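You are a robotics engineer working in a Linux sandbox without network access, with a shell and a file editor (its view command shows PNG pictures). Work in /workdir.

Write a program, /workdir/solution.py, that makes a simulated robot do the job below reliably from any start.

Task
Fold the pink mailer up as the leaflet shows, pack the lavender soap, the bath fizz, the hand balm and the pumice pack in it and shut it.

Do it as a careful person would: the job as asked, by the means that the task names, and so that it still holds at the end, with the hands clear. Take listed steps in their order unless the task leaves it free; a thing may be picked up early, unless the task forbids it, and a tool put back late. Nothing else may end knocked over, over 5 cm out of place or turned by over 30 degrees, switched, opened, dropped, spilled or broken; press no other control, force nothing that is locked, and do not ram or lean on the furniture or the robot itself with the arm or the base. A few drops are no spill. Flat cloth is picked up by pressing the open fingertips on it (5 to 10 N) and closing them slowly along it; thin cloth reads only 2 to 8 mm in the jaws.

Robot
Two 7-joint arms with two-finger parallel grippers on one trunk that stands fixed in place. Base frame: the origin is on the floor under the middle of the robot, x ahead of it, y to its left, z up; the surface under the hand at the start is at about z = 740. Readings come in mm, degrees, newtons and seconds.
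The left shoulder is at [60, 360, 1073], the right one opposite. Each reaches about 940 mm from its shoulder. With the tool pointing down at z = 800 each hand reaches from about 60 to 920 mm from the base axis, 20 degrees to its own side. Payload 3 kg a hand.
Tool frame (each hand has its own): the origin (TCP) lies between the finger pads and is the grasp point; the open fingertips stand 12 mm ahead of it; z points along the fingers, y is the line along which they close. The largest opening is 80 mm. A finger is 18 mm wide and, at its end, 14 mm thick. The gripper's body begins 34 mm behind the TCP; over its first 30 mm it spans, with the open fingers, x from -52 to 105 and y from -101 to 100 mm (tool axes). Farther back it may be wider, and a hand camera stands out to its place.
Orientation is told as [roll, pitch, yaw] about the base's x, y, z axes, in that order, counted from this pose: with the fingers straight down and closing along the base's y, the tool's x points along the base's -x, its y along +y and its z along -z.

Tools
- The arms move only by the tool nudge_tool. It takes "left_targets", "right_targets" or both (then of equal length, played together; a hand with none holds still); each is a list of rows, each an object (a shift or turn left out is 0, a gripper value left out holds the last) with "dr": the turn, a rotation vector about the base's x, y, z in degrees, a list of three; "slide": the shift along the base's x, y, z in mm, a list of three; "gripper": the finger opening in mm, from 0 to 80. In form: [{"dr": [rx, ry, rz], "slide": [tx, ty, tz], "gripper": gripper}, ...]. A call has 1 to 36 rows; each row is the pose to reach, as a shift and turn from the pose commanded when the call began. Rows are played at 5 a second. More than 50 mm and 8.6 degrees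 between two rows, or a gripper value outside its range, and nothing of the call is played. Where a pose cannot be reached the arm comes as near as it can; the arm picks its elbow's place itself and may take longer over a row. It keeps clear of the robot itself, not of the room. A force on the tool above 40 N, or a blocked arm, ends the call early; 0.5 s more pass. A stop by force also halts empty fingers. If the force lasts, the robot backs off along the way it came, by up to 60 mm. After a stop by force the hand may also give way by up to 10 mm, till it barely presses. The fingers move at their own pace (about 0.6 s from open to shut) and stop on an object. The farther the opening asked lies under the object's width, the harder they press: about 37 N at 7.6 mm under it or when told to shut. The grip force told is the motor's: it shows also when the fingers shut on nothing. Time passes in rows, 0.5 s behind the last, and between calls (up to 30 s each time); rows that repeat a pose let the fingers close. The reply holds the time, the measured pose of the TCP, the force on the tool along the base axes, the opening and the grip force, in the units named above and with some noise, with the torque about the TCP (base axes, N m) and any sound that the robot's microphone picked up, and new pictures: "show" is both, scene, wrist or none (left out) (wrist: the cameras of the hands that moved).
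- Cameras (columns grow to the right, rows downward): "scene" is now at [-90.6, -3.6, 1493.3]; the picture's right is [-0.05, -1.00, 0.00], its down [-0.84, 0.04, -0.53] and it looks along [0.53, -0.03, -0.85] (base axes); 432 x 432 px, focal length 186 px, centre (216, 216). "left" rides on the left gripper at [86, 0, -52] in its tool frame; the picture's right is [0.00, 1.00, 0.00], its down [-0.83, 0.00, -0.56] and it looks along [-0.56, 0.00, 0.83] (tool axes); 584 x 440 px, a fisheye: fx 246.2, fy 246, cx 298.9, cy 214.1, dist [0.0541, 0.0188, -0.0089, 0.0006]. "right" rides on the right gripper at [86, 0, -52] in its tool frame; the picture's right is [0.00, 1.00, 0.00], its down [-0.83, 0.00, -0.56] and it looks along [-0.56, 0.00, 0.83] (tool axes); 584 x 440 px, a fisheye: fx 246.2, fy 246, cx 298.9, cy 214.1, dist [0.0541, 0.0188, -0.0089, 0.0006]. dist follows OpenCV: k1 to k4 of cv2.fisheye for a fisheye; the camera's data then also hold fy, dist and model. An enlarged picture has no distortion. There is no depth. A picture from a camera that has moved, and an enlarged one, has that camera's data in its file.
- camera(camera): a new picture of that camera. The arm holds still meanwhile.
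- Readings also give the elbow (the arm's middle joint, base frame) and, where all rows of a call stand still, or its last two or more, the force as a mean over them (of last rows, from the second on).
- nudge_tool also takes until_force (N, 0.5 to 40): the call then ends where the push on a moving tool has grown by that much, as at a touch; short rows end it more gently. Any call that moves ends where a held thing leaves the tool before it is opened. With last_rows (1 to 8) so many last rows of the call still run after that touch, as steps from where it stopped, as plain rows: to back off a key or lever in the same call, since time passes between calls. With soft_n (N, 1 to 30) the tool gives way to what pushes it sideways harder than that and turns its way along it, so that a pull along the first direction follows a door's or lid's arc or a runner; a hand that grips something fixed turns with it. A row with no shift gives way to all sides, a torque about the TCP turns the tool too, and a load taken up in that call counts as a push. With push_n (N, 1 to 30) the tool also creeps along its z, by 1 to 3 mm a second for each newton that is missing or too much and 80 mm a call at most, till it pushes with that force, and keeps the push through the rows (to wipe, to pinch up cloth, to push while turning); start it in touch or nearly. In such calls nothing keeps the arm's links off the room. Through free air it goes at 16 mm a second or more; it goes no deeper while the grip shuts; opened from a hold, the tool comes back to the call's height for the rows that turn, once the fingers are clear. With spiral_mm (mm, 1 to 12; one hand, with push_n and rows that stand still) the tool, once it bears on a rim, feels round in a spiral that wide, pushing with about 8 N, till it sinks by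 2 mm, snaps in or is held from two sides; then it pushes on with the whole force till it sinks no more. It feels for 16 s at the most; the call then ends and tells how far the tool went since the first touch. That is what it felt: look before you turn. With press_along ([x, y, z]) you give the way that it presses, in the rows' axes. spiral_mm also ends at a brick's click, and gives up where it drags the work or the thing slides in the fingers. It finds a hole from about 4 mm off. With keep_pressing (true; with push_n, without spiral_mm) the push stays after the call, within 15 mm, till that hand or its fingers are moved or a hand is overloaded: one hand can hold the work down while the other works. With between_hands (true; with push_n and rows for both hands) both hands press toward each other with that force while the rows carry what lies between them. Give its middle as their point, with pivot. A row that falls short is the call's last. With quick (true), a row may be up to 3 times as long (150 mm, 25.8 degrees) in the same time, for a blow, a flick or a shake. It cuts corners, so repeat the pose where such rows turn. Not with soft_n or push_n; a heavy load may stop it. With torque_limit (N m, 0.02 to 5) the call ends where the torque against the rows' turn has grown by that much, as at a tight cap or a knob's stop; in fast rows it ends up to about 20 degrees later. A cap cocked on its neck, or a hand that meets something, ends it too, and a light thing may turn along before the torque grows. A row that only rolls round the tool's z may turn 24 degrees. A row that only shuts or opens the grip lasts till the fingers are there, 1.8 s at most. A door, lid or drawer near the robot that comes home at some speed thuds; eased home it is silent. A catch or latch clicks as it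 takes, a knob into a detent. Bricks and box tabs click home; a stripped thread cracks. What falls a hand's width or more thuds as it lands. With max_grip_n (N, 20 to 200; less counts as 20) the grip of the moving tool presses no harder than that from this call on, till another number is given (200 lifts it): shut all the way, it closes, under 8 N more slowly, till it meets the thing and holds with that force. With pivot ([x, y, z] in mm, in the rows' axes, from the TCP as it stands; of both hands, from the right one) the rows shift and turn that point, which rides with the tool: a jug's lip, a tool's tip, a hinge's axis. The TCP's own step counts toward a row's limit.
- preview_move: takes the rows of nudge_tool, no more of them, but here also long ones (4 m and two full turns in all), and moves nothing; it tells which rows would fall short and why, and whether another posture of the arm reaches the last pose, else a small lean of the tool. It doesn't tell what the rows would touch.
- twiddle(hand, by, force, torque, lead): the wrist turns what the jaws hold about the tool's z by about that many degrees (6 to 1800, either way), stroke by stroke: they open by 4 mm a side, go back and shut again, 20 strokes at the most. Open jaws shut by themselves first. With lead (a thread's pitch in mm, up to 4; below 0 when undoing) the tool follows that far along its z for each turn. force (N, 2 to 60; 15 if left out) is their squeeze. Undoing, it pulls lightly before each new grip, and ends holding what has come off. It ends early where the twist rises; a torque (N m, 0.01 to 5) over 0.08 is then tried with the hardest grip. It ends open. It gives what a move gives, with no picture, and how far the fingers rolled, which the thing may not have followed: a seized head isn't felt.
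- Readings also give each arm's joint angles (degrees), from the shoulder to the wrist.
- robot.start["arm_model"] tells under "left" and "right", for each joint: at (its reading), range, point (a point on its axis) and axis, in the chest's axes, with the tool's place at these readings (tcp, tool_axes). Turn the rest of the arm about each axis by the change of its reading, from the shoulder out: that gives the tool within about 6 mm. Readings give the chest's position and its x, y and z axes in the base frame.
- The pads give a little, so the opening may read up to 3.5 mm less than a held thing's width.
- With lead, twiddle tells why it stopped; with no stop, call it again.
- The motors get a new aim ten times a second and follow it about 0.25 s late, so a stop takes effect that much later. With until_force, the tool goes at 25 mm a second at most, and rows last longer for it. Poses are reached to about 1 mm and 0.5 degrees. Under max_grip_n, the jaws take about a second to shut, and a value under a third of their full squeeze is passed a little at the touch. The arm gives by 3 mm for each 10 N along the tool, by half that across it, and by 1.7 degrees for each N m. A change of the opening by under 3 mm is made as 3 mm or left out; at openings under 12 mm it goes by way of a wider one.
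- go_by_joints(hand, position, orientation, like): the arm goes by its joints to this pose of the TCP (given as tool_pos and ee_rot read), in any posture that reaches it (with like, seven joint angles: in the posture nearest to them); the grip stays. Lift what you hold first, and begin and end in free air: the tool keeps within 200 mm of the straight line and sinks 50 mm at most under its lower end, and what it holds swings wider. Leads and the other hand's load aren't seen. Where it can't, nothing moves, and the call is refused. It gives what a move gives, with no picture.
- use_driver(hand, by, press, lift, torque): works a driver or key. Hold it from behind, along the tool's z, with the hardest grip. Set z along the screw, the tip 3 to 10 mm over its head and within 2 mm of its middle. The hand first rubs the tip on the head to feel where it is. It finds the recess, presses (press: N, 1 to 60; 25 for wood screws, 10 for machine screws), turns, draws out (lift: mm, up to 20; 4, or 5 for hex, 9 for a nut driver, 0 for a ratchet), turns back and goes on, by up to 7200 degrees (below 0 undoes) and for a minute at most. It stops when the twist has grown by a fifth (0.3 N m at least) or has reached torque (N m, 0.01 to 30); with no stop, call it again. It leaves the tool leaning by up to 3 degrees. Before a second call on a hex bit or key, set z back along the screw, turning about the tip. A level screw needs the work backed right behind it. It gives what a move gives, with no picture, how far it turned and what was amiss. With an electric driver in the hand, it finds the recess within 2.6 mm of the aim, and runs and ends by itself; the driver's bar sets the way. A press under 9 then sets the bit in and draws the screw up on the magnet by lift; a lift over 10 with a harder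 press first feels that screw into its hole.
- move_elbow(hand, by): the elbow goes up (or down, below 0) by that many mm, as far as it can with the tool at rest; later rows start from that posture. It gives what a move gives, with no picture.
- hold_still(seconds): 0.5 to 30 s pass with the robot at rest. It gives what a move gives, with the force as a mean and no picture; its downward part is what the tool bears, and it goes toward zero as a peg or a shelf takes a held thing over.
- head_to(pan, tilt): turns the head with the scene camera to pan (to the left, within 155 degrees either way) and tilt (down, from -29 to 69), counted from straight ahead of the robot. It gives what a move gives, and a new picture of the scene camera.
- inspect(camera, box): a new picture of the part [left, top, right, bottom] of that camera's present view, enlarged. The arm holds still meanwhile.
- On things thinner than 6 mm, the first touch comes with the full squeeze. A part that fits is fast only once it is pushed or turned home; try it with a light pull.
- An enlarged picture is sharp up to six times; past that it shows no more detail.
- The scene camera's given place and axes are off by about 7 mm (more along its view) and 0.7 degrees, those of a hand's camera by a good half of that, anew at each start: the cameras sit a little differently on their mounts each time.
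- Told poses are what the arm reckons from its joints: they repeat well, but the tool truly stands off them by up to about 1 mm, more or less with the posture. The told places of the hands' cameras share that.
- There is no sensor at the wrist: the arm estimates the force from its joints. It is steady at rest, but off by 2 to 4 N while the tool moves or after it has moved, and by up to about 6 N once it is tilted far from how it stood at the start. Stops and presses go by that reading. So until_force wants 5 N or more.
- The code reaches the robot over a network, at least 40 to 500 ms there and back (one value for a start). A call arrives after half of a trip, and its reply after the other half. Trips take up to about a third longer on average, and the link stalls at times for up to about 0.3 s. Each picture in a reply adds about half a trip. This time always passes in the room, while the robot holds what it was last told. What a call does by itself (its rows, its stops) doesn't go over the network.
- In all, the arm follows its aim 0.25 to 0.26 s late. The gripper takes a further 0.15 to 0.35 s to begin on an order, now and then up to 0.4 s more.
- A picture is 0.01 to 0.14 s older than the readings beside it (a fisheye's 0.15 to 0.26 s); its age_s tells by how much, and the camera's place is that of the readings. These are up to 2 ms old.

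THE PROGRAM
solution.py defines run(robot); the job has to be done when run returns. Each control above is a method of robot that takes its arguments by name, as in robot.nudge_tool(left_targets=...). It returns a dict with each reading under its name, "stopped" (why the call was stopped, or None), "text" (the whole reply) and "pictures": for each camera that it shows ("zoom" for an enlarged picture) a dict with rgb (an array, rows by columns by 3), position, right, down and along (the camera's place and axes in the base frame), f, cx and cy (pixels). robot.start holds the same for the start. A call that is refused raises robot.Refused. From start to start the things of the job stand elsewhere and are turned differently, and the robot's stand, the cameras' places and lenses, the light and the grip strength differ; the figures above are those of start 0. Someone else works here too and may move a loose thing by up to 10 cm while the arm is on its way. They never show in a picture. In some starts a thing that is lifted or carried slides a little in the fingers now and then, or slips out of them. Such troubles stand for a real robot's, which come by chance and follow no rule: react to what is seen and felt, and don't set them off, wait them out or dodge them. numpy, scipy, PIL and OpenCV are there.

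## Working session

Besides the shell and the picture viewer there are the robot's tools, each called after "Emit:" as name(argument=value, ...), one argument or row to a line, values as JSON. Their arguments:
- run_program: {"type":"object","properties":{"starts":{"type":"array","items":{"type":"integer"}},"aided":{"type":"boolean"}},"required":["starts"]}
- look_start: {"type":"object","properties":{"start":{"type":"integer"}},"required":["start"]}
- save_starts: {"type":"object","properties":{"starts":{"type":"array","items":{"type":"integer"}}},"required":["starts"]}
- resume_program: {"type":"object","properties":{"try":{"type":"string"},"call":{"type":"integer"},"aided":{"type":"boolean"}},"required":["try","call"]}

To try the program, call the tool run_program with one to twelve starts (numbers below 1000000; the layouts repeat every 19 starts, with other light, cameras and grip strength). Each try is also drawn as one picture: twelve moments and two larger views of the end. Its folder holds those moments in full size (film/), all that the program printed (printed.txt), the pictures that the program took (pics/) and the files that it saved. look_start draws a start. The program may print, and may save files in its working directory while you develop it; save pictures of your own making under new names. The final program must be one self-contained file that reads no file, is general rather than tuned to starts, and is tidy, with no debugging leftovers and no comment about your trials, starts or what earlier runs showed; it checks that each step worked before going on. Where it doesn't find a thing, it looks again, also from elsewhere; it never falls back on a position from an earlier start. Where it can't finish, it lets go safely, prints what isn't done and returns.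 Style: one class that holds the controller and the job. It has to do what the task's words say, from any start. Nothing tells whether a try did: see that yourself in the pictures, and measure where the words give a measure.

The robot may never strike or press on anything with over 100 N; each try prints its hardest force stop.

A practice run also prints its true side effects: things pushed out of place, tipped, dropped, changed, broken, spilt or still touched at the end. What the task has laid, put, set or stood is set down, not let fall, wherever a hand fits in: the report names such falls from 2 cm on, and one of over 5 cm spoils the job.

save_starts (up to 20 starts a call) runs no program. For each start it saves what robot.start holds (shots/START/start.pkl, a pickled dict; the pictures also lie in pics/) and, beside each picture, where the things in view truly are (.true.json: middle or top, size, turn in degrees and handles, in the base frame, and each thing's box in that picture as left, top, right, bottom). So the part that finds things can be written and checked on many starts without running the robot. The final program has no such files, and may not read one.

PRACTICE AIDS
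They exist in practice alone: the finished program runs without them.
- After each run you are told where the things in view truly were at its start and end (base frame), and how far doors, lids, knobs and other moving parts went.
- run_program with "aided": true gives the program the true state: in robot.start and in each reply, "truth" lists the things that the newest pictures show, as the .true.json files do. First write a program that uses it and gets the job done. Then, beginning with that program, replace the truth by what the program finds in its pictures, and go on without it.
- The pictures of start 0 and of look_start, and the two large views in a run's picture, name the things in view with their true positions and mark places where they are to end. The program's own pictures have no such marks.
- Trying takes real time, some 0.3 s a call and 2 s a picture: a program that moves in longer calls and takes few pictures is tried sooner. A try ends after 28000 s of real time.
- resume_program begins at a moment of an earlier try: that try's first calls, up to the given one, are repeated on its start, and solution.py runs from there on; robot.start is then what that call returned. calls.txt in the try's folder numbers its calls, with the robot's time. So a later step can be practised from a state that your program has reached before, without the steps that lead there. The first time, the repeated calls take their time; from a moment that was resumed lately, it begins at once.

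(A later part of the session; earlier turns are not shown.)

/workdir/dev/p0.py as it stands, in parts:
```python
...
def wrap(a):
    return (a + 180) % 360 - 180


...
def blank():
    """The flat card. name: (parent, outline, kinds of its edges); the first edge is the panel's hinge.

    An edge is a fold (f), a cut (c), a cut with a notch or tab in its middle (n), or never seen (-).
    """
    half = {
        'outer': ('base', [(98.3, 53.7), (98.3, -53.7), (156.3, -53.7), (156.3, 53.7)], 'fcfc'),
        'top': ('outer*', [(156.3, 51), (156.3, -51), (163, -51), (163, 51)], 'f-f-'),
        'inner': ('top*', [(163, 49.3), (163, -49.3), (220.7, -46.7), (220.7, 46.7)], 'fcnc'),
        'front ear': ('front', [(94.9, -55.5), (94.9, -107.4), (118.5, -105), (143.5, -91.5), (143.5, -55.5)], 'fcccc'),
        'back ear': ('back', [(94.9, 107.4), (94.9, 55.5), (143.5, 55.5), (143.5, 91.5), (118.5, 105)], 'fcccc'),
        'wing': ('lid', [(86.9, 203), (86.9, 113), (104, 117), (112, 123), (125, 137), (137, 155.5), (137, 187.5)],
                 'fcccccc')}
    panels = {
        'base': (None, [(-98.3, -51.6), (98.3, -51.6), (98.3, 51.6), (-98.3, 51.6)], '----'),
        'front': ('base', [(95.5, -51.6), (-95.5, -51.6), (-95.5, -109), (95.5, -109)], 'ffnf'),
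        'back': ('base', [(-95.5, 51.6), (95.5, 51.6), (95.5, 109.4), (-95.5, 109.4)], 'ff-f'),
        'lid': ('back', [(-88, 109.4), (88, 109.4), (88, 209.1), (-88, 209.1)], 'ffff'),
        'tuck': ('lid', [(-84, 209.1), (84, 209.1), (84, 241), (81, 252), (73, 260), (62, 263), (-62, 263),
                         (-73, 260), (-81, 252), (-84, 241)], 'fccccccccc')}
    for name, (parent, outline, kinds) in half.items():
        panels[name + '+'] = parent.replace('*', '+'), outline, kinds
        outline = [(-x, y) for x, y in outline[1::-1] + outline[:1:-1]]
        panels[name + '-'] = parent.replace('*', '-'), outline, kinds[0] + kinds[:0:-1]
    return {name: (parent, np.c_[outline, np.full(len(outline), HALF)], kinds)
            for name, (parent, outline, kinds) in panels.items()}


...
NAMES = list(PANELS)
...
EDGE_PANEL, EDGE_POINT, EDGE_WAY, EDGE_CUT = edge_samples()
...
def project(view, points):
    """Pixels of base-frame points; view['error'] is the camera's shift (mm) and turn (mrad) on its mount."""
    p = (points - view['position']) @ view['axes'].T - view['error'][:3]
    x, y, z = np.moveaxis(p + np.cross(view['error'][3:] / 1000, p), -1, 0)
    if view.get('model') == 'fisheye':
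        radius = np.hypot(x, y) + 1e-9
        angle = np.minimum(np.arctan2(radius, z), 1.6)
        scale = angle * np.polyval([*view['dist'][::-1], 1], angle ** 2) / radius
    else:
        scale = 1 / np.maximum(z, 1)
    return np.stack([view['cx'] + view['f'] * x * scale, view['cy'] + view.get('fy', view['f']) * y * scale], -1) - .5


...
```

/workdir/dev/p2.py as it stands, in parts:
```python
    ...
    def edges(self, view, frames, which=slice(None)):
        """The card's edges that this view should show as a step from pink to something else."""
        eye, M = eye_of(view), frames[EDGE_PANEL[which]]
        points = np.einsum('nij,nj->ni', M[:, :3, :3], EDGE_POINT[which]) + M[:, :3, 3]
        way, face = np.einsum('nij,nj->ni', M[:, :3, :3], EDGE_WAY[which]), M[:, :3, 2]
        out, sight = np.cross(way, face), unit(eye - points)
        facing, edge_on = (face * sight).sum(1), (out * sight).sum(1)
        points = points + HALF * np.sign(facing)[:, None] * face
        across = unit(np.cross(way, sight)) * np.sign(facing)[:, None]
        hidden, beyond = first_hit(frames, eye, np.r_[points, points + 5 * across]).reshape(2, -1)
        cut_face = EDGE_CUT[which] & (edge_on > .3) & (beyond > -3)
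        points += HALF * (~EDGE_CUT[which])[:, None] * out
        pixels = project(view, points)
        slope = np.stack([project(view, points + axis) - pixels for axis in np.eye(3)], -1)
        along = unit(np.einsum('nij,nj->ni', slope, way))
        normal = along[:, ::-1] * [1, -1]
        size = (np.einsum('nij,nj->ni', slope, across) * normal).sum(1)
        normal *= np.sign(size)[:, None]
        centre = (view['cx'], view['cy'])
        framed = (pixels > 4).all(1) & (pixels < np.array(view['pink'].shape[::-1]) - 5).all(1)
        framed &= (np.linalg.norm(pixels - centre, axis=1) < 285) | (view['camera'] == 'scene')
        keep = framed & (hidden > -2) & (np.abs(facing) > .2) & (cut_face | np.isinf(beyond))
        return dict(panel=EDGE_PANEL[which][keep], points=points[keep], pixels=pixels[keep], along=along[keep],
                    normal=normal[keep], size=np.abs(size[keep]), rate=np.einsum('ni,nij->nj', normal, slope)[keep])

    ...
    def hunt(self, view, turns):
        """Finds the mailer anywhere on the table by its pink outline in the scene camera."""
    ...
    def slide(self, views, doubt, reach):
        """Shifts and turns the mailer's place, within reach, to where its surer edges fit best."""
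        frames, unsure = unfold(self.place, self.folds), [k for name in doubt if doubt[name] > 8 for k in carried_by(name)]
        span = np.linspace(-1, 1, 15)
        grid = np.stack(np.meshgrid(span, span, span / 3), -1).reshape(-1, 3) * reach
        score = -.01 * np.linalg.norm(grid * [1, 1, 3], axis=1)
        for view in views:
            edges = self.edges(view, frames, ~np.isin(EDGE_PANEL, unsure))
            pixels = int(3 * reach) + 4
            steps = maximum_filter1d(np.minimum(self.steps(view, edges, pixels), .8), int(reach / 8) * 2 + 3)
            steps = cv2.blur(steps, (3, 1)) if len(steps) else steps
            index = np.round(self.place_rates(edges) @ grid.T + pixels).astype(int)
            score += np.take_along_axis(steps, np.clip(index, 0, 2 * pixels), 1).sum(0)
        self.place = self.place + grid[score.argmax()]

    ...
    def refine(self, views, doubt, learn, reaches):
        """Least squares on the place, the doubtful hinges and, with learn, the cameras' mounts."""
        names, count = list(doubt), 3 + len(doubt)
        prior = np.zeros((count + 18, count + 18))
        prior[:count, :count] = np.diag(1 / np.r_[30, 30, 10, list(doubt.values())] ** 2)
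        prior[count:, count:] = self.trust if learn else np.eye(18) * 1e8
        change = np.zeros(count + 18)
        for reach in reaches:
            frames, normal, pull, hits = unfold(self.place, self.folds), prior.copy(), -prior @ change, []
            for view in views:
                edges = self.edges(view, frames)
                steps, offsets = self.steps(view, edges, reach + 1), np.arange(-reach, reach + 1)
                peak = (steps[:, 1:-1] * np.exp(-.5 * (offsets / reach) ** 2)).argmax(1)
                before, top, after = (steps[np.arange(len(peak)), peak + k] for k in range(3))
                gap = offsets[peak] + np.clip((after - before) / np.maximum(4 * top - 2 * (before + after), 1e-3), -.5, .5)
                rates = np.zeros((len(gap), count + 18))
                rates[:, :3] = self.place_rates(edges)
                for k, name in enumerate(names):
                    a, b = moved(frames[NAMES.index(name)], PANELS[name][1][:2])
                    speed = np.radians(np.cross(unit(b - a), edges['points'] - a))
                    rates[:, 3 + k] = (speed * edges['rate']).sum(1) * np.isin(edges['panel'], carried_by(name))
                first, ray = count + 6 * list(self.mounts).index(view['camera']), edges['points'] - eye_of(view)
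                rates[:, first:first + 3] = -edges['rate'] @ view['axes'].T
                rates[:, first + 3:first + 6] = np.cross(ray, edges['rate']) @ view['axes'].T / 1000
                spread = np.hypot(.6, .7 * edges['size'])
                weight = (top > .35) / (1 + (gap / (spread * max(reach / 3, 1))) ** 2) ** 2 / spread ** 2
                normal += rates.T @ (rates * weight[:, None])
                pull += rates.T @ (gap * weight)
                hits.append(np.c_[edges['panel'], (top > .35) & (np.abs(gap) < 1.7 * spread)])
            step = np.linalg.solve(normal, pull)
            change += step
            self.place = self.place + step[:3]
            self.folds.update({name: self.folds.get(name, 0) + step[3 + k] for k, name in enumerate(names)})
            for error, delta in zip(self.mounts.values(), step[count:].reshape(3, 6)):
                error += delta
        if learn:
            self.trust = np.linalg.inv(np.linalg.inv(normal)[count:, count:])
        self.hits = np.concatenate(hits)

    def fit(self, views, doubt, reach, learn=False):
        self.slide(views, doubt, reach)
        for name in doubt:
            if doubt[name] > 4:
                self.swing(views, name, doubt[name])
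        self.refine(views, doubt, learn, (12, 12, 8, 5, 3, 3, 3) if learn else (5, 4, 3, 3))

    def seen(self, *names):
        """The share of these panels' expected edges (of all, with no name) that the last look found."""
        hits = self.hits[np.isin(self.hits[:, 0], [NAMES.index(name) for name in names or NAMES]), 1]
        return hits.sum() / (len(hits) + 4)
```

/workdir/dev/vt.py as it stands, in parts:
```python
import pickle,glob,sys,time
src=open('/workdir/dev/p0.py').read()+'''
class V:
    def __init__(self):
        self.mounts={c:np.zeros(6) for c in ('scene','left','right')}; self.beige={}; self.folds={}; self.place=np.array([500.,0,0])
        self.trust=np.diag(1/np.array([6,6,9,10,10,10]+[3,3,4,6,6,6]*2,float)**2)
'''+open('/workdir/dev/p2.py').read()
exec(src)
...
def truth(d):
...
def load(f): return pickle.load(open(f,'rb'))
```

View /workdir/pics/a.png

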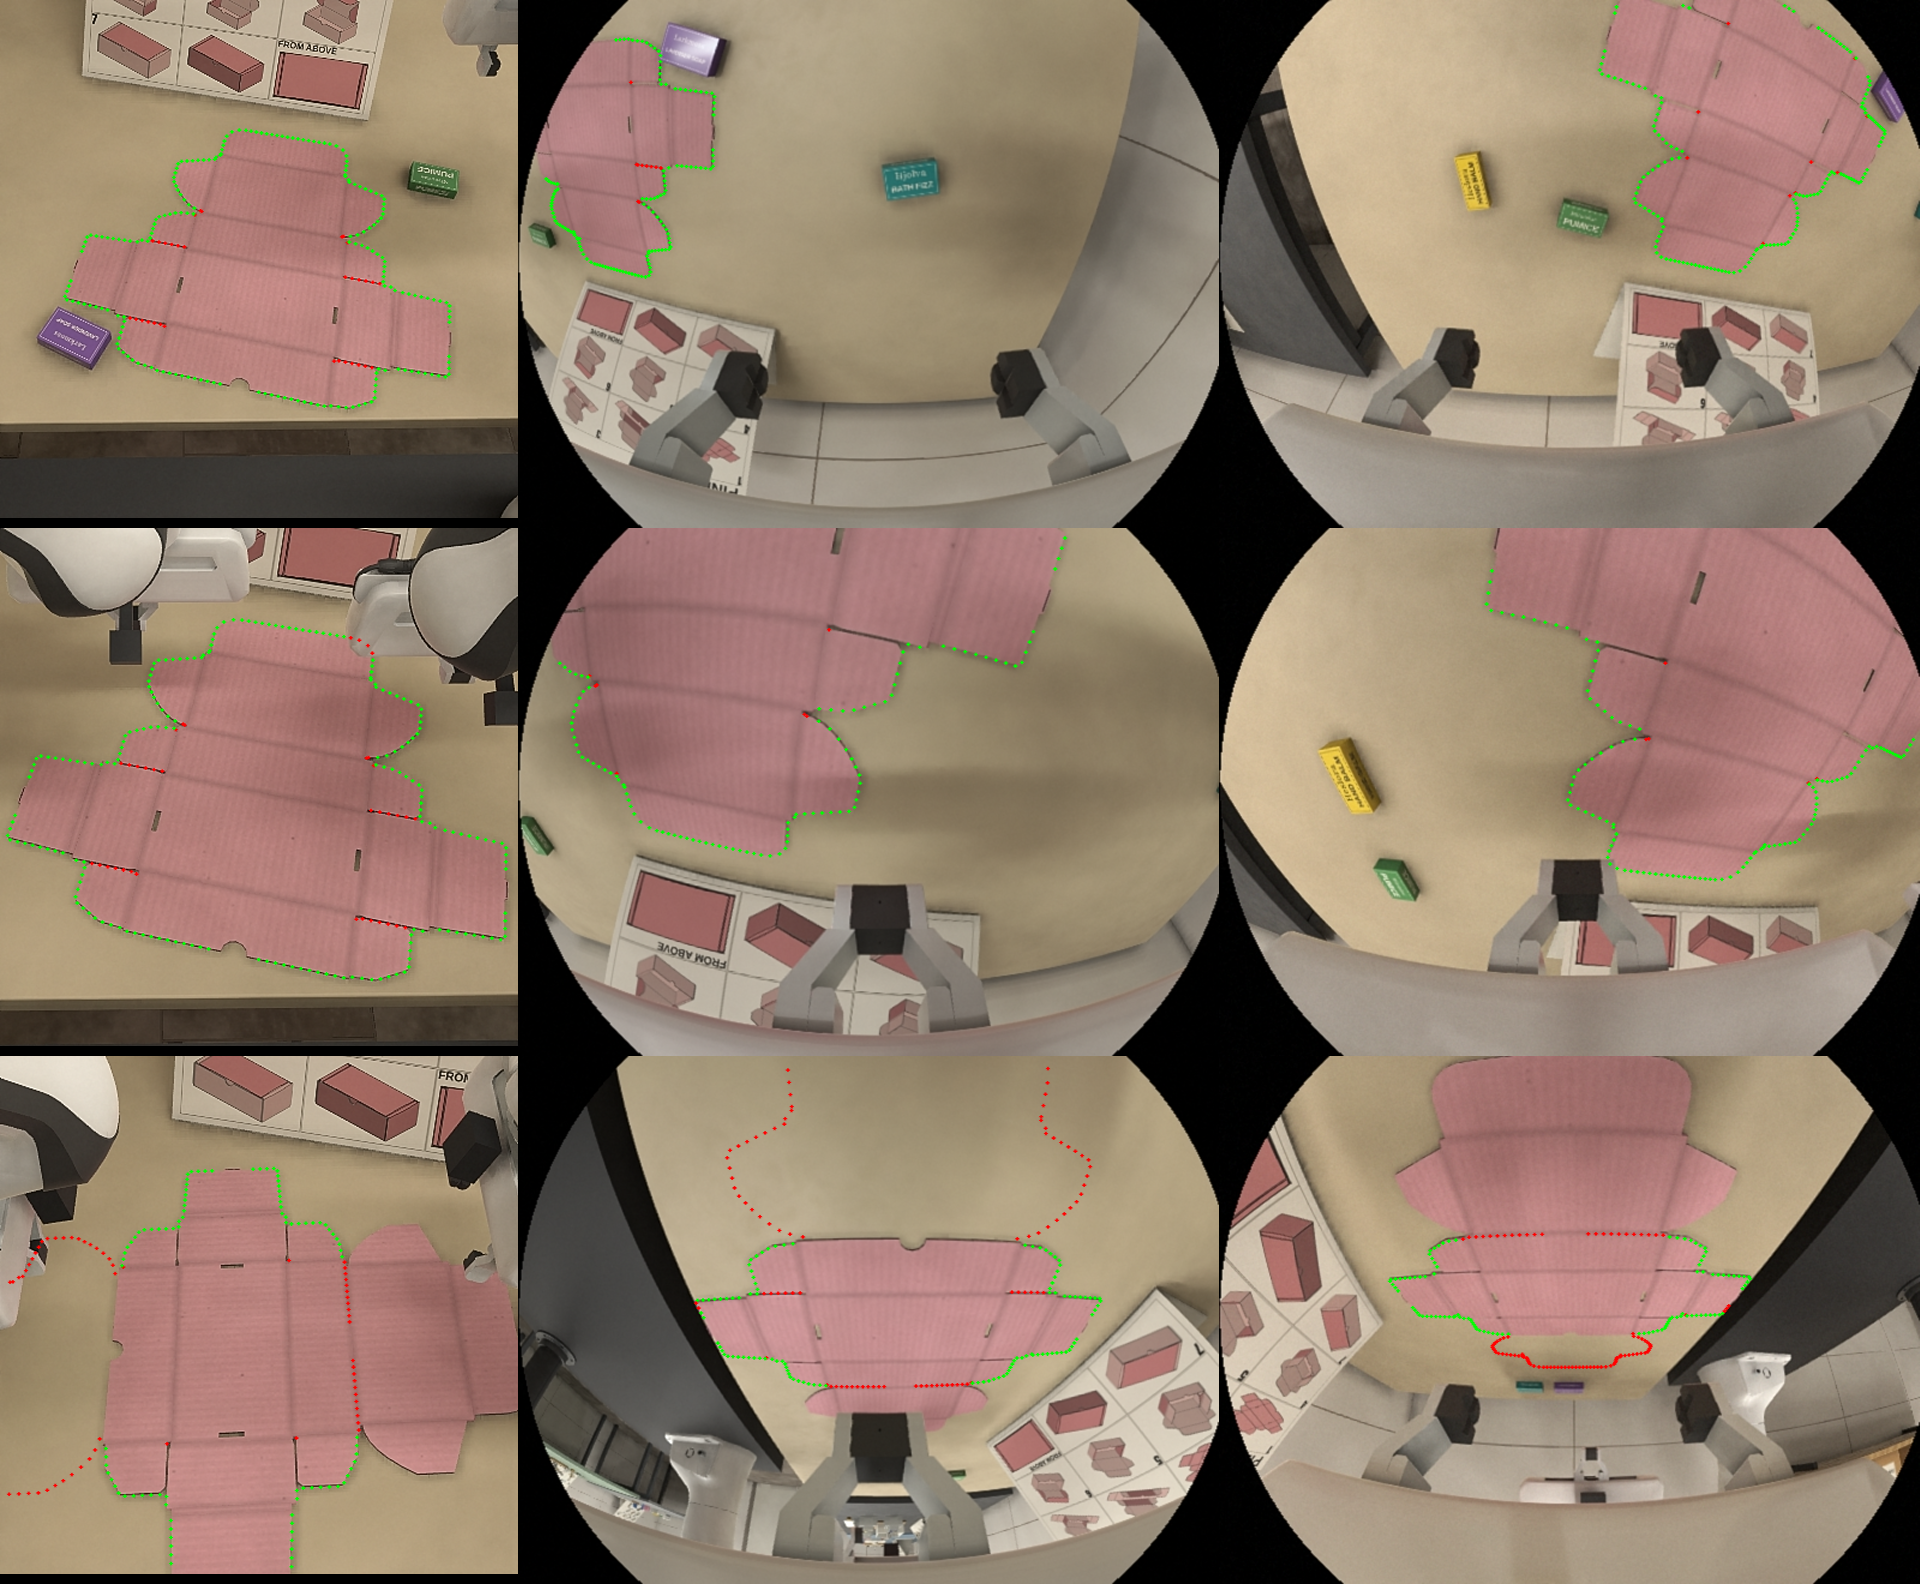

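```bash
cd /workdir; python3 - <<'E'
s=open('dev/p2.py').read()
s=s.replace("np.zeros((count + 18, count + 18))","np.zeros((count + 21, count + 21))").replace("np.eye(18) * 1e8","np.eye(21) * 1e8").replace("count + 18","count + 21").replace("count + 6 * list","count + 7 * list").replace("reshape(3, 6)","reshape(3, 7)")
s=s.replace("""                spread = np.hypot""","""                rates[:, first + 6] = 1
                spread = np.hypot""")
s=s.replace("""        centre = (view""","""        pixels += view['error'][6] * normal
        centre = (view""")
s=s.replace("""                hits.append(""","""                self.dbg.append((view['camera'],edges,gap,top,weight))
                hits.append(""").replace("""            for view in views:
                edges = self.edges(view, frames)
""","""            self.dbg=[]
            for view in views:
                edges = self.edges(view, frames)
""")
s=s.replace("dict(panel=EDGE_PANEL[which][keep],","dict(idx=np.arange(len(EDGE_PANEL))[which][keep],panel=EDGE_PANEL[which][keep],")
open('dev/p2.py','w').write(s)
s=open('dev/p0.py').read()
s=s.replace("view['error'][3:] / 1000","view['error'][3:6] / 1000")
open('dev/p0.py','w').write(s)
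s=open('dev/vt.py').read()
s=s.replace("np.zeros(6)","np.zeros(7)").replace("[6,6,9,10,10,10]+[3,3,4,6,6,6]*2","[6,6,9,10,10,10,.5]+[3,3,4,6,6,6,.5]*2")
open('dev/vt.py','w').write(s)
E
cat > dev/t1.py <<'E'
exec(open('/workdir/dev/vt.py').read())
res={}; cal={}
for r in sorted(glob.glob('runs/055_*')):
    v=V(); print(r)
    for f in sorted(glob.glob(r+'/c*.pkl')):
        d=load(f)
        if d['tag'] not in('start','parked','notch','dragged','calib') or 'pink mailer' not in d['truth']: continue
        t0=time.time(); views=[v.view(c,p) for c,p in d['pics'].items()]; tp,tf=truth(d)
        if d['tag'] in('start',): v.hunt(views[0],np.arange(0,360,4))
        if d['tag'] in('dragged',): v.place=tp+[8,-7,2]
        t1=time.time(); v.fit(views,{},16,True)
        e=v.place-tp; e[2]=wrap(e[2]); print('  %-8s'%d['tag'],e,'seen %.2f n %d'%(v.seen(),len(v.hits)),*v.mounts.values())
        if d['tag'] in('notch','dragged','calib'):
          for c,ed,gap,top,w in v.dbg:
            for i,g,t,sz in zip(ed['idx'],gap,top,ed['size']):
                if t>.4 and sz>.6: res.setdefault(i,[]).append(g/sz)
    cal[r]=v
pickle.dump({r:(v.mounts,v.beige) for r,v in cal.items()},open('dev/cal.pkl','wb'))
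for k,n in enumerate(NAMES):
    if n.endswith('-'): continue
    print(n,' '.join('(%.0f,%.0f)%+.1f'%(*EDGE_POINT[i][:2],np.median(res[i])) for i in sorted(res) if EDGE_PANEL[i]==k and len(res[i])>5 and EDGE_POINT[i][0]>-5))
E
python3 dev/t1.py
```

```text
runs/055_start0
  start    [-1.2  0.4 -0.1] seen 0.88 n 657 [-3.9  1.  -1.2 15.3 12.6  2.2  0.7] [ -2.5   0.2   0.  -10.1   4.9  -2.2   0.4] [ 1.5  2.4 -5.9 -0.7 -1.9  2.3  0.4]
  parked   [-0.9  0.6  0.1] seen 0.86 n 302 [-4.3  0.8 -1.2 15.4 12.1  1.8  0.7] [-2.5  0.4 -0.1 -9.3  5.  -3.5  0.4] [ 1.5  2.7 -6.8 -1.1 -0.7  1.8  0.5]
  notch    [-0.1  0.4  0. ] seen 0.69 n 616 [-4.1  0.9 -0.6 15.1 12.   1.4  0.7] [-2.5  0.6  0.3 -9.7  5.5 -2.8  0.4] [ 1.6  2.5 -6.4 -1.  -0.5  1.1  0.5]
runs/055_start1
  start    [ 3.  -1.7 -0.1] seen 0.90 n 647 [ 2.1 -5.3 -8.7  3.2 10.4 -8.8  0.4] [ 0.4  0.5 -0.  -1.   3.4  3.1  0.2] [ 0.1  0.5 -3.9  1.2  5.6  4.2  0.1]
  parked   [ 3.  -1.9 -0.3] seen 0.89 n 381 [  1.7  -5.8  -9.3   3.8   9.5 -10.4   0.4] [ 0.6  0.9 -1.  -0.6  3.7  1.5  0.3] [-0.3  0.9 -5.6 -0.1  7.7  3.3  0.3]
  notch    [ 2.8 -1.4 -0. ] seen 0.90 n 470 [ 2.5 -6.  -9.3  4.2 11.2 -7.3  0.4] [ 0.9 -1.1 -0.9  0.8  2.9  5.   0.4] [-0.4  2.5 -5.1 -1.3  5.4  6.8  0.3]
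  dragged  [ 3.3 -0.8  0.1] seen 0.78 n 508 [ 1.8 -5.6 -9.2  3.9 10.2 -7.5  0.5] [ 0.6 -1.  -0.6  0.9  3.5  4.5  0.3] [-0.5  2.4 -5.2 -1.7  5.9  6.5  0.3]
  calib    [ 1.3  2.1 -0. ] seen 0.87 n 582 [-1.3 -3.3 -9.9  3.2 10.  -7.6  0.4] [ 3.2 -2.8 -2.   1.4  2.6  4.4  0.3] [ 2.3  0.8 -6.4 -2.2  5.7  5.9  0.3]
runs/055_start10
  start    [-1.1  1.   0.3] seen 0.89 n 546 [ 0.7 -5.9 -3.1  3.7  4.8 -5.3  0.4] [-0.1 -1.3  2.6 -1.9 -3.1 -3.6  0.3] [  0.2   3.  -10.1   8.1  -2.7   0.7   0.2]
  parked   [-2.4  0.9  0.1] seen 0.85 n 243 [-0.3 -6.  -3.7  4.3  3.  -8.1  0.4] [-0.3 -1.   2.9 -1.7 -1.3 -6.2  0.2] [  0.2   2.8 -10.6   5.2  -0.6  -1.8   0.2]
  notch    [-1.3  0.8 -0.1] seen 0.88 n 474 [-1.3 -6.1 -3.5  3.9  1.5 -9.9  0.4] [-0.8 -1.1  5.   0.   1.3 -7.2  0.2] [  0.5   2.3 -10.8   6.1   1.3  -3.6   0.2]
  dragged  [-1.   0.7 -0.1] seen 0.73 n 516 [-2.3 -5.7 -3.   3.8 -0.2 -9.5  0.4] [-1.  -1.2  5.4 -0.6  2.7 -6.8  0.2] [  0.5   2.4 -11.1   5.    2.7  -3.2   0.2]
  calib    [-0.9  1.1 -0.1] seen 0.85 n 578 [-2.  -5.3 -2.4  3.2  0.6 -8.6  0.3] [-0.2 -0.   5.7 -5.1  2.4 -5.1  0.2] [  0.6   3.2 -10.7   4.1   1.5  -2.5   0.2]
runs/055_start13
  start    [-3.6 -1.2  0.1] seen 0.84 n 645 [  6.9  -1.5 -11.3   2.1  -5.5  -0.5   0.5] [ 1.6  0.1 -3.7 -5.3  3.  -0.5  0.3] [ 0.2  2.7 -1.8  6.   7.4  1.3  0.3]
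  parked   [-3.2 -1.3 -0.2] seen 0.87 n 377 [  5.3  -1.6 -11.5   2.1  -7.1  -3.9   0.5] [ 1.1  0.5 -6.4 -4.3  0.5 -3.1  0.4] [ 0.3  3.5 -2.5  2.6  9.1 -2.2  0.3]
  notch    [-2.  -0.6 -0.1] seen 0.84 n 500 [  5.9  -2.  -11.2   1.8  -6.   -2.3   0.5] [ 0.6 -0.5 -7.  -3.  -2.3 -0.4  0.4] [ 0.8  4.4 -1.9  2.8  8.7 -0.9  0.4]
  dragged  [-1.9 -0.3 -0.1] seen 0.70 n 531 [  5.5  -1.5 -10.7   1.5  -6.5  -2.4   0.5] [ 0.4 -0.5 -7.  -3.1 -2.3 -0.4  0.4] [ 0.9  4.4 -1.8  2.9  8.8 -0.8  0.3]
  calib    [-0.7 -1.1 -0.1] seen 0.86 n 603 [ 6.5 -2.  -9.6  1.  -5.8 -1.4  0.5] [ 0.5  0.6 -6.3 -4.  -2.1  0.4  0.4] [ 0.8  5.5 -1.   3.2  8.7 -0.1  0.3]
runs/055_start18
  start    [-1.6  3.1  0.3] seen 0.91 n 601 [  2.9 -11.1 -10.4  -2.9  -0.4   1.4   0.4] [ 0.7  0.3  2.1 -0.7  2.6  0.4  0.1] [ 0.  -0.6 -6.3  3.3 -0.4  4.8  0.1]
  parked   [-2.1  2.9  0.2] seen 0.58 n 284 [  2.4 -12.1 -10.2  -1.9  -1.8  -2.6   0.5] [ 0.6  0.8  3.1  1.   5.3 -3.1  0.1] [-0.1 -1.4 -7.   2.7  1.8  1.2  0.1]
  notch    [-0.9  2.9  0.1] seen 0.67 n 466 [  2.4 -11.8  -9.8  -2.3  -1.6  -1.2   0.4] [ 1.3  0.3  3.5  0.8  6.4 -1.5  0.2] [-0.7 -1.3 -6.5  3.4  0.3  2.1  0.2]
runs/055_start2
  start    [-0.3  0.2  0.3] seen 0.88 n 581 [-5.4 -0.9 -4.4 20.2  5.8 -0.8  0.5] [ 3.3 -0.7  0.5  0.2 -3.5 -0.3  0.2] [-4.8  0.5  1.1 -0.1  8.3  3.   0.3]
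  parked   [ 0.5 -0.5  0. ] seen 0.86 n 274 [-7.2 -1.5 -4.7 20.5  3.2 -4.3  0.5] [ 3.5  0.1 -0.6  3.4 -2.7 -4.4  0.4] [-5.3  0.6 -0.8 -1.2 11.4  0.1  0.4]
  notch    [ 1.5 -0.9 -0.3] seen 0.68 n 580 [-8.5 -1.3 -4.5 19.8  1.3 -7.   0.6] [ 4.   1.3  1.4  1.6  0.9 -5.5  0.4] [-6.1 -1.6  0.2  0.9 10.3 -4.4  0.5]
runs/055_start5
  start    [-1.5 -1.1  0. ] seen 0.90 n 649 [  5.8  -7.8 -24.5  -5.8   1.7   9.1   0.5] [ 3.2  4.2 -4.2  0.7  2.1  3.2  0.4] [-1.7 -1.4 -2.9  5.1  2.8  0.2  0.2]
  parked   [-1.2 -1.6 -0.2] seen 0.89 n 372 [  5.1  -8.7 -25.2  -5.    0.6   6.9   0.5] [ 2.6  4.1 -2.   1.9  4.   1.5  0.2] [-1.6 -2.4 -3.3  6.4  4.1 -1.3  0.2]
  notch    [-0.8 -2.2 -0.1] seen 0.75 n 587 [  3.9  -9.  -25.1  -5.1  -0.7   6.1   0.6] [ 2.2  4.5 -1.   2.4  4.6  0.8  0.3] [-1.2 -2.9 -3.8  6.8  5.9 -3.1  0.2]
  dragged  [-1.2 -2.2  0.1] seen 0.62 n 526 [  3.9  -7.8 -24.4  -6.3  -0.4   6.1   0.6] [ 2.   4.8 -0.8  2.2  3.8  0.3  0.2] [-1.  -3.1 -3.5  7.2  5.1 -3.2  0.2]
  calib    [-0.2 -2.  -0.1] seen 0.84 n 583 [  2.5  -7.5 -22.7  -7.4  -0.8   6.5   0.5] [3.4 5.5 0.3 1.5 5.6 1.6 0.3] [-0.1 -2.3 -2.8  7.3  4.7 -3.   0.2]
runs/055_start8
  start    [ 3.5  0.4 -0. ] seen 0.90 n 649 [-3.1  3.2  5.8 -2.9  6.6 -2.   0.4] [ -3.1  -2.2  -1.1   2.8  -1.6 -11.2   0.4] [ 2.3  6.  -8.  -5.8 -1.3  2.4  0.4]
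  parked   [ 2.8  0.1 -0.1] seen 0.89 n 352 [-3.9  4.1  5.2 -3.1  5.4 -3.8  0.4] [ -3.4  -2.1  -1.5   2.5  -1.1 -13.7   0.4] [ 2.3  5.8 -6.6 -7.9 -2.4  1.3  0.2]
  notch    [ 3.5  1.  -0.1] seen 0.80 n 548 [-3.7  3.4  5.9 -3.   6.5 -1.8  0.4] [ -3.1  -2.9  -0.6   3.5  -1.2 -11.2   0.4] [ 1.8  5.7 -5.9 -6.6 -4.6  1.2  0.3]
  dragged  [ 3.4  1.  -0. ] seen 0.75 n 532 [-3.6  4.2  6.8 -3.8  6.8 -2.1  0.4] [ -3.   -2.9  -0.1   3.7  -0.6 -11.    0.4] [ 2.   5.8 -5.8 -6.7 -4.4  1.1  0.3]
  calib    [ 1.2 -1.6  0.1] seen 0.74 n 605 [-0.6  6.7  4.5 -3.6  7.4 -1.5  0.4] [-5.5 -6.1 -2.1  3.5 -0.6 -9.9  0.4] [-0.3  2.8 -7.7 -6.8 -4.6  1.2  0.3]
base 
front (21,-109)+0.6 (28,-109)+0.6 (35,-109)+0.5 (42,-109)+0.5 (50,-109)+0.4 (57,-109)+0.5 (64,-109)+0.5 (71,-109)+0.4 (78,-109)+0.5 (85,-109)+0.5 (92,-109)+0.4
back 
lid (88,206)+0.1 (84,209)+0.9
tuck (84,213)-0.2 (84,221)-0.4 (84,229)-0.4 (84,237)-0.4 (82,246)-0.3 (77,256)-0.4 (68,262)-0.2 (58,263)-0.1 (51,263)-0.1 (44,263)-0.1 (36,263)-0.1 (29,263)-0.1 (22,263)-0.1 (15,263)-0.2 (7,263)-0.1 (0,263)-0.2
outer+ (145,-54)-0.2 (153,-54)-0.3 (156,-50)+0.2 (156,50)+0.4 (153,54)+0.3 (145,54)+0.4
top+ 
inner+ (167,-49)-0.3 (174,-49)-0.2 (181,-48)-0.2 (188,-48)-0.3 (195,-48)-0.3 (203,-48)-0.2 (210,-47)-0.3 (217,-47)-0.6 (221,-43)-0.2 (221,-36)-0.0 (221,-29)-0.0 (221,-22)+0.0 (221,22)-0.1 (221,29)-0.0 (221,36)-0.1 (221,43)-0.2 (217,47)-0.1 (210,47)+0.1 (203,48)+0.1 (195,48)+0.2 (188,48)+0.2 (181,48)+0.3 (174,49)+0.2 (167,49)+0.3
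front ear+ (99,-107)+0.5 (107,-106)+0.5 (115,-105)+0.7 (122,-103)+0.5 (128,-100)+0.3 (134,-97)+0.3 (140,-93)+0.0 (144,-88)-0.2 (144,-81)-0.1 (144,-74)-0.1 (144,-66)-0.1 (144,-59)-0.4
back ear+ (144,59)-0.5 (144,66)+0.1 (144,74)+0.1 (144,81)+0.1 (144,88)-0.0 (140,93)+0.6 (134,97)+0.9 (128,100)+1.2 (122,103)+1.3 (115,105)+1.6 (107,106)+1.5 (99,107)+1.6
wing+ (100,116)+0.4 (108,120)-0.1 (115,126)+0.2 (122,134)+0.2 (127,140)+0.2 (131,146)+0.5 (135,152)+0.3 (137,160)+0.2 (137,168)+0.2 (137,176)+0.2 (137,184)+0.1 (133,189)-0.3 (126,191)+0.0 (119,193)+0.2 (112,195)+0.5 (105,197)+0.8 (98,200)+1.1 (90,202)+1.5
```

```bash
cd /workdir; python3 - <<'E'
s=open('dev/p0.py').read()
s=s.replace("(94.9, -107.4), (118.5, -105), (143.5, -91.5)","(94.9, -108.4), (118.5, -106.1), (143.5, -91.8)").replace("[(94.9, 107.4), (94.9, 55.5), (143.5, 55.5), (143.5, 91.5), (118.5, 105)]","[(94.9, 108.4), (94.9, 55.5), (143.5, 55.5), (143.5, 91.8), (118.5, 106.1)]")
s=s.replace("(86.9, 203)","(86.9, 204.3)").replace("(137, 187.5)","(137, 186.9)").replace("(-95.5, -109), (95.5, -109)","(-95.5, -109.7), (95.5, -109.7)")
s=s.replace("""[(-84, 209.1), (84, 209.1), (84, 241), (81, 252), (73, 260), (62, 263), (-62, 263),
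                         (-73, 260), (-81, 252), (-84, 241)]""","""[(-83.7, 209.1), (83.7, 209.1), (83.7, 241), (80.7, 251.6), (72.7, 259.6), (62, 262.6),
                         (-62, 262.6), (-72.7, 259.6), (-80.7, 251.6), (-83.7, 241)]""")
s=s.replace("'fcfc'),","'fc-c'),").replace("(220.7, 46.7)], 'fcnc'","(220.7, 46.7)], 'fcnc'")
s=s.replace("'fc-c'),","'fcfc'),")
open('dev/p0.py','w').write(s)
s=open('dev/p2.py').read()
s=s.replace("""            self.trust = np.linalg.inv(np.linalg.inv(normal)[count:, count:])
""","""            spread = np.linalg.inv(normal)[count:, count:]
            self.trust = np.linalg.inv(spread)
""")
s=s.replace("""                normal += rates.T @ (rates * weight[:, None])
                pull += rates.T @ (gap * weight)
""","""                mount = rates[:, first:first + 7] * WOBBLE[view['camera']]
                weighted = np.c_[rates, gap] * weight[:, None]
                weighted -= (mount * weight[:, None]) @ np.linalg.solve(np.eye(7) + mount.T @ (mount * weight[:, None]), mount.T @ weighted)
                normal += rates.T @ weighted[:, :-1]
                pull += rates.T @ weighted[:, -1]
""")
open('dev/p2.py','w').write(s)
E
for w in "0,0,0,0,0,0,0" ".4,.4,.4,1,1,1,.1" ".4,.4,.4,2.5,2.5,2.5,.15"; do sed "s/^res={}/WOBBLE={'scene':np.array([0,0,0,.1,.1,0,.1]),'left':np.array([$w]),'right':np.array([$w])}; res={}/" dev/t1.py > dev/t1b.py; python3 dev/t1b.py | grep -E "calib|notch" | cut -c1-170; echo; done; python3 dev/t1b.py | tail -10
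```

```text
  notch    [0.1 0.7 0.1] seen 0.71 n 616 [-3.4  2.1  0.4 13.3 13.2  1.5  0.7] [-2.7  1.   0.7 -9.8  4.8 -2.5  0.3] [ 2.   2.3 -6.6  0.5  0.2  1.1  0.4]
  notch    [ 2.8 -1.5 -0. ] seen 0.90 n 469 [ 2.  -5.6 -9.8  4.  10.6 -7.2  0.4] [ 0.8 -1.  -1.1  0.2  2.9  5.   0.3] [-0.4  2.7 -5.3 -2.6  5.9  6.7  0.2]
  calib    [ 1.2  1.8 -0.1] seen 0.88 n 581 [ -1.3  -3.2 -10.3   3.1  10.   -7.4   0.4] [ 2.9 -2.8 -2.1  1.4  2.4  4.4  0.2] [ 2.3  1.  -6.4 -3.1  5.7  5.8  0.2]
  notch    [-1.6  0.7 -0.1] seen 0.89 n 472 [-1.2 -5.7 -4.1  3.9  1.6 -9.4  0.4] [-0.9 -1.   5.  -2.3  1.2 -6.3  0.1] [  0.5   2.4 -10.9   4.9   1.2  -3.1   0.2]
  calib    [-1.   0.8 -0.1] seen 0.88 n 578 [-1.2 -5.1 -2.8  3.1  1.4 -8.3  0.3] [-0.5  0.1  5.7 -5.7  2.  -4.8  0.2] [  0.5   3.4 -10.5   3.6   1.   -2.2   0.2]
  notch    [-1.9 -0.8 -0.1] seen 0.85 n 499 [  5.1  -3.  -12.1   3.   -6.9  -2.3   0.5] [ 0.6 -0.8 -7.  -2.5 -1.8 -0.8  0.4] [ 0.7  4.5 -2.   2.6  8.8 -0.6  0.3]
  calib    [-0.7 -1.4 -0.1] seen 0.89 n 603 [  5.5  -3.1 -10.7   2.1  -6.6  -1.4   0.5] [ 0.5  0.3 -6.3 -3.4 -2.   0.   0.4] [ 1.   5.6 -1.   3.   8.5  0.1  0.3]
  notch    [-1.   2.9  0.2] seen 0.67 n 464 [  2.  -11.5 -10.2  -2.5  -1.9   0.1   0.4] [ 1.1  0.5  3.1 -0.9  5.3 -0.9  0.1] [-0.5 -1.2 -6.4  2.9 -0.   2.9  0.1]
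  notch    [ 1.6 -0.6 -0.2] seen 0.71 n 579 [-6.4  0.4 -3.6 17.8  4.  -6.8  0.5] [ 3.9  1.6  1.5  0.7  0.  -4.9  0.3] [-5.6 -1.7  0.4  2.3 10.1 -3.5  0.4]
  notch    [-0.8 -2.2 -0.2] seen 0.77 n 586 [  2.9  -8.3 -24.3  -6.   -1.8   6.    0.5] [ 1.8  4.6 -0.6  2.8  4.5  0.   0.2] [-1.1 -3.  -3.8  7.3  6.3 -3.4  0.2]
  calib    [-0.3 -1.7 -0.1] seen 0.86 n 582 [  2.1  -7.2 -22.5  -7.6  -1.2   6.9   0.5] [3.  5.3 0.3 1.6 5.3 1.2 0.2] [ 0.  -2.5 -2.8  7.8  4.9 -2.8  0.2]
  notch    [ 3.4  1.3 -0. ] seen 0.82 n 548 [-2.6  1.9  4.5 -1.2  7.7 -1.5  0.4] [ -3.   -2.7  -0.8   2.5  -1.3 -11.2   0.3] [ 1.9  5.4 -5.8 -6.1 -5.   1.6  0.3]
  calib    [ 1.4 -1.4  0.1] seen 0.78 n 602 [ 0.2  5.7  3.4 -2.3  7.9 -1.4  0.3] [ -5.6  -5.9  -2.3   2.4  -0.4 -10.    0.3] [-0.3  2.2 -7.9 -5.8 -4.5  1.7  0.3]

  notch    [-0.2  0.7  0.1] seen 0.71 n 615 [-3.1  2.3  0.3 13.2 13.4  1.7  0.7] [-2.7  0.8  0.3 -9.3  4.4 -2.6  0.4] [ 2.   2.2 -6.6  0.8  0.1  1.3  0.4]
  notch    [ 2.7 -1.4 -0.1] seen 0.90 n 470 [ 1.4 -5.6 -9.8  4.  10.  -8.   0.4] [ 0.3 -0.4 -1.3 -0.5  1.9  3.8  0.3] [-0.1  2.5 -5.6 -2.7  7.   5.9  0.2]
  calib    [ 1.3  1.3 -0.1] seen 0.87 n 580 [ -1.5  -3.3 -10.3   3.2   9.2  -8.1   0.4] [ 2.3 -2.1 -2.4 -0.1  1.9  4.4  0.3] [ 2.2  0.9 -6.8 -3.1  6.9  5.3  0.3]
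  notch    [-1.9  0.5 -0. ] seen 0.89 n 472 [-0.5 -5.5 -4.4  3.9  2.6 -8.1  0.4] [-0.8 -1.1  4.4 -2.8  0.3 -5.2  0.2] [  0.6   2.8 -11.2   4.7   1.5  -1.3   0.2]
  calib    [-0.7  0.9 -0. ] seen 0.88 n 578 [-0.9 -5.4 -3.1  3.2  1.4 -7.9  0.4] [-0.4  0.1  5.4 -4.6  2.2 -4.1  0.3] [  0.1   3.9 -10.8   3.    1.4  -1.4   0.3]
  notch    [-2.5 -0.9 -0. ] seen 0.85 n 499 [  6.   -2.8 -12.4   3.   -6.1  -1.2   0.5] [ 0.8 -0.8 -7.1 -3.8 -1.6 -0.1  0.4] [ 0.7  4.9 -2.7  2.   9.5  1.2  0.3]
  calib    [-0.7 -0.9 -0.1] seen 0.88 n 603 [  6.   -3.1 -10.5   2.   -6.2  -0.9   0.5] [ 0.6  0.4 -6.4 -3.4 -2.3  0.3  0.4] [ 0.9  5.9 -1.4  3.2  8.7  1.3  0.4]
  notch    [-1.6  2.9  0.2] seen 0.67 n 464 [  2.1 -11.2 -10.5  -2.4  -1.9  -0.    0.4] [ 0.4  1.1  2.  -2.6  2.7 -2.2  0.2] [ 0.1 -0.9 -7.4  2.   2.2  3.6  0.1]
  notch    [ 1.1 -0.5 -0. ] seen 0.71 n 579 [-5.3  0.4 -3.7 17.9  5.4 -4.8  0.5] [ 3.5  1.1  0.8  0.5 -1.5 -3.5  0.3] [-4.9 -1.1  0.7  2.   9.3 -1.3  0.3]
  notch    [-1.1 -2.  -0.1] seen 0.77 n 586 [  3.5  -8.2 -24.3  -5.9  -1.1   7.    0.5] [ 2.2  4.7 -1.3  1.5  3.9  0.8  0.3] [-1.3 -2.7 -4.   7.   5.7 -2.2  0.2]
  calib    [-0.4 -1.4 -0.1] seen 0.87 n 582 [  2.2  -7.7 -22.3  -7.6  -1.1   6.6   0.5] [3.  5.9 0.2 1.8 4.7 0.4 0.3] [-0.1 -2.  -3.1  7.7  5.  -2.7  0.3]
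  notch    [ 3.1  1.  -0.1] seen 0.81 n 549 [-2.5  2.1  4.4 -1.3  7.5 -1.7  0.4] [ -2.6  -2.4  -0.8   1.    0.1 -10.7   0.4] [ 1.8  5.3 -6.4 -5.8 -3.6  1.7  0.4]
  calib    [ 1.  -1.   0.1] seen 0.72 n 598 [ 0.1  4.2  3.2 -1.5  8.3 -1.2  0.4] [-4.7 -4.9 -1.9  0.8  0.9 -9.3  0.4] [ 0.2  2.9 -7.8 -5.2 -4.   2.   0.3]

  notch    [-0.1  0.7  0.1] seen 0.71 n 615 [-3.1  2.2  0.3 13.2 13.4  1.6  0.7] [-2.7  0.8  0.2 -8.1  3.9 -2.5  0.4] [ 2.   2.2 -6.6  0.8  0.1  1.   0.4]
  notch    [ 2.6 -1.3 -0.1] seen 0.90 n 470 [ 1.3 -5.5 -9.9  4.  10.  -8.   0.4] [ 0.3 -0.4 -1.3 -0.5  1.4  3.3  0.3] [ 0.   2.6 -5.7 -2.6  6.6  5.5  0.3]
  calib    [ 1.2  1.  -0.1] seen 0.87 n 580 [ -1.   -3.1 -10.3   3.2   9.5  -8.    0.4] [ 2.  -2.  -2.5 -0.1  1.6  4.3  0.3] [ 2.1  1.  -7.1 -3.1  7.   5.3  0.3]
  notch    [-1.9  0.3  0. ] seen 0.89 n 472 [ 0.  -5.4 -4.4  3.9  3.1 -7.4  0.4] [-0.6 -1.1  4.4 -2.9  0.4 -4.   0.2] [  0.6   2.8 -11.2   4.6   1.5  -0.8   0.2]
  calib    [-0.5  0.5 -0. ] seen 0.88 n 578 [-0.3 -5.6 -3.   3.3  1.6 -7.6  0.4] [-0.6  0.4  5.4 -4.   2.2 -3.3  0.4] [ -0.1   4.  -10.9   3.1   1.7  -1.    0.3]
  notch    [-2.5 -0.9  0. ] seen 0.85 n 499 [  6.4  -2.8 -12.3   3.   -5.8  -0.7   0.5] [ 0.7 -1.1 -7.  -3.1 -2.1  0.6  0.4] [ 1.   5.  -2.6  1.8  9.   1.7  0.3]
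  calib    [-0.7 -0.9 -0. ] seen 0.88 n 603 [  6.4  -3.1 -10.5   2.   -5.7  -0.4   0.5] [ 0.6  0.1 -6.6 -2.5 -2.8  1.1  0.4] [ 1.   6.  -1.5  2.9  8.5  1.7  0.4]
  notch    [-1.7  2.9  0.2] seen 0.67 n 464 [  2.2 -11.1 -10.6  -2.4  -1.7   0.1   0.4] [ 0.3  1.2  1.8 -2.8  1.8 -2.1  0.2] [ 0.2 -0.8 -7.6  1.5  2.3  3.4  0.2]
  notch    [ 1.  -0.3  0. ] seen 0.70 n 579 [-4.8  0.4 -3.7 18.   6.1 -3.8  0.5] [ 3.3  0.9  0.7  0.4 -1.9 -2.6  0.3] [-4.6 -1.   1.2  1.8  7.5 -0.3  0.3]
  notch    [-1.  -1.8 -0.1] seen 0.77 n 586 [  3.9  -8.3 -24.3  -5.9  -0.6   7.6   0.5] [ 2.3  4.6 -1.3  1.3  3.5  1.3  0.3] [-1.3 -2.7 -4.   6.8  5.2 -1.6  0.2]
  calib    [-0.3 -1.5 -0.2] seen 0.87 n 582 [  2.3  -7.9 -22.2  -7.5  -1.1   6.5   0.5] [3.  5.8 0.3 2.1 4.8 0.4 0.3] [-0.2 -2.1 -3.2  7.8  4.9 -2.8  0.3]
  notch    [ 3.2  0.9 -0. ] seen 0.81 n 549 [-2.3  2.   4.5 -1.3  7.6 -1.5  0.4] [-2.5 -2.3 -0.7  0.4  0.5 -9.3  0.4] [ 1.8  5.2 -6.5 -4.7 -3.1  1.4  0.4]
  calib    [ 1.1 -0.7  0.1] seen 0.72 n 598 [-0.2  4.1  3.4 -1.6  8.4 -1.1  0.4] [-4.2 -4.5 -1.9 -0.2  1.5 -8.3  0.4] [ 0.5  3.  -7.9 -4.4 -3.7  1.8  0.4]

front (21,-110)+0.3 (28,-110)+0.4 (35,-110)+0.2 (42,-110)+0.3 (50,-110)+0.3 (57,-110)+0.3 (64,-110)+0.2 (71,-110)+0.2 (78,-110)+0.2 (85,-110)+0.2 (92,-110)+0.1
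back 
lid (88,206)-0.1 (84,209)+0.8
tuck (84,213)-0.0 (84,221)-0.2 (84,229)-0.2 (84,237)-0.3 (82,246)-0.1 (77,256)-0.1 (67,261)+0.1 (58,263)+0.1 (51,263)+0.1 (44,263)+0.1 (36,263)+0.1 (29,263)+0.1 (22,263)+0.1 (15,263)+0.1 (7,263)+0.2 (0,263)+0.1
outer+ (145,-54)-0.1 (153,-54)-0.2 (156,-50)+0.4 (156,50)+0.6 (153,54)+0.1 (145,54)+0.2
top+ 
inner+ (167,-49)-0.1 (174,-49)-0.1 (181,-48)-0.2 (188,-48)-0.1 (195,-48)-0.2 (203,-48)-0.1 (210,-47)-0.2 (217,-47)-0.5 (221,-43)-0.0 (221,-36)+0.0 (221,-29)+0.0 (221,-22)+0.2 (221,22)+0.1 (221,29)+0.1 (221,36)+0.0 (221,43)-0.1 (217,47)-0.2 (210,47)-0.0 (203,48)+0.1 (195,48)+0.1 (188,48)+0.1 (181,48)+0.2 (174,49)+0.2 (167,49)+0.2
front ear+ (99,-108)+0.1 (107,-107)-0.0 (115,-106)+0.2 (122,-104)+0.1 (128,-101)+0.1 (134,-97)+0.1 (140,-94)-0.0 (144,-88)-0.1 (144,-81)-0.1 (144,-74)-0.1 (144,-66)-0.0 (144,-59)-0.5
back ear+ (144,59)-0.5 (144,66)+0.1 (144,74)+0.1 (144,81)+0.1 (144,88)-0.0 (140,94)+0.1 (134,97)+0.3 (128,101)+0.3 (122,104)+0.4 (115,106)+0.7 (107,107)+0.5 (99,108)+0.7
wing+ (100,116)+0.4 (108,120)-0.1 (115,126)+0.2 (122,134)+0.2 (127,140)+0.2 (131,146)+0.4 (135,152)+0.3 (137,159)+0.2 (137,167)+0.2 (137,175)+0.2 (137,183)+0.0 (133,188)-0.0 (126,191)+0.0 (119,193)+0.1 (112,196)+0.2 (105,198)+0.2 (98,201)+0.2 (90,203)+0.5
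```

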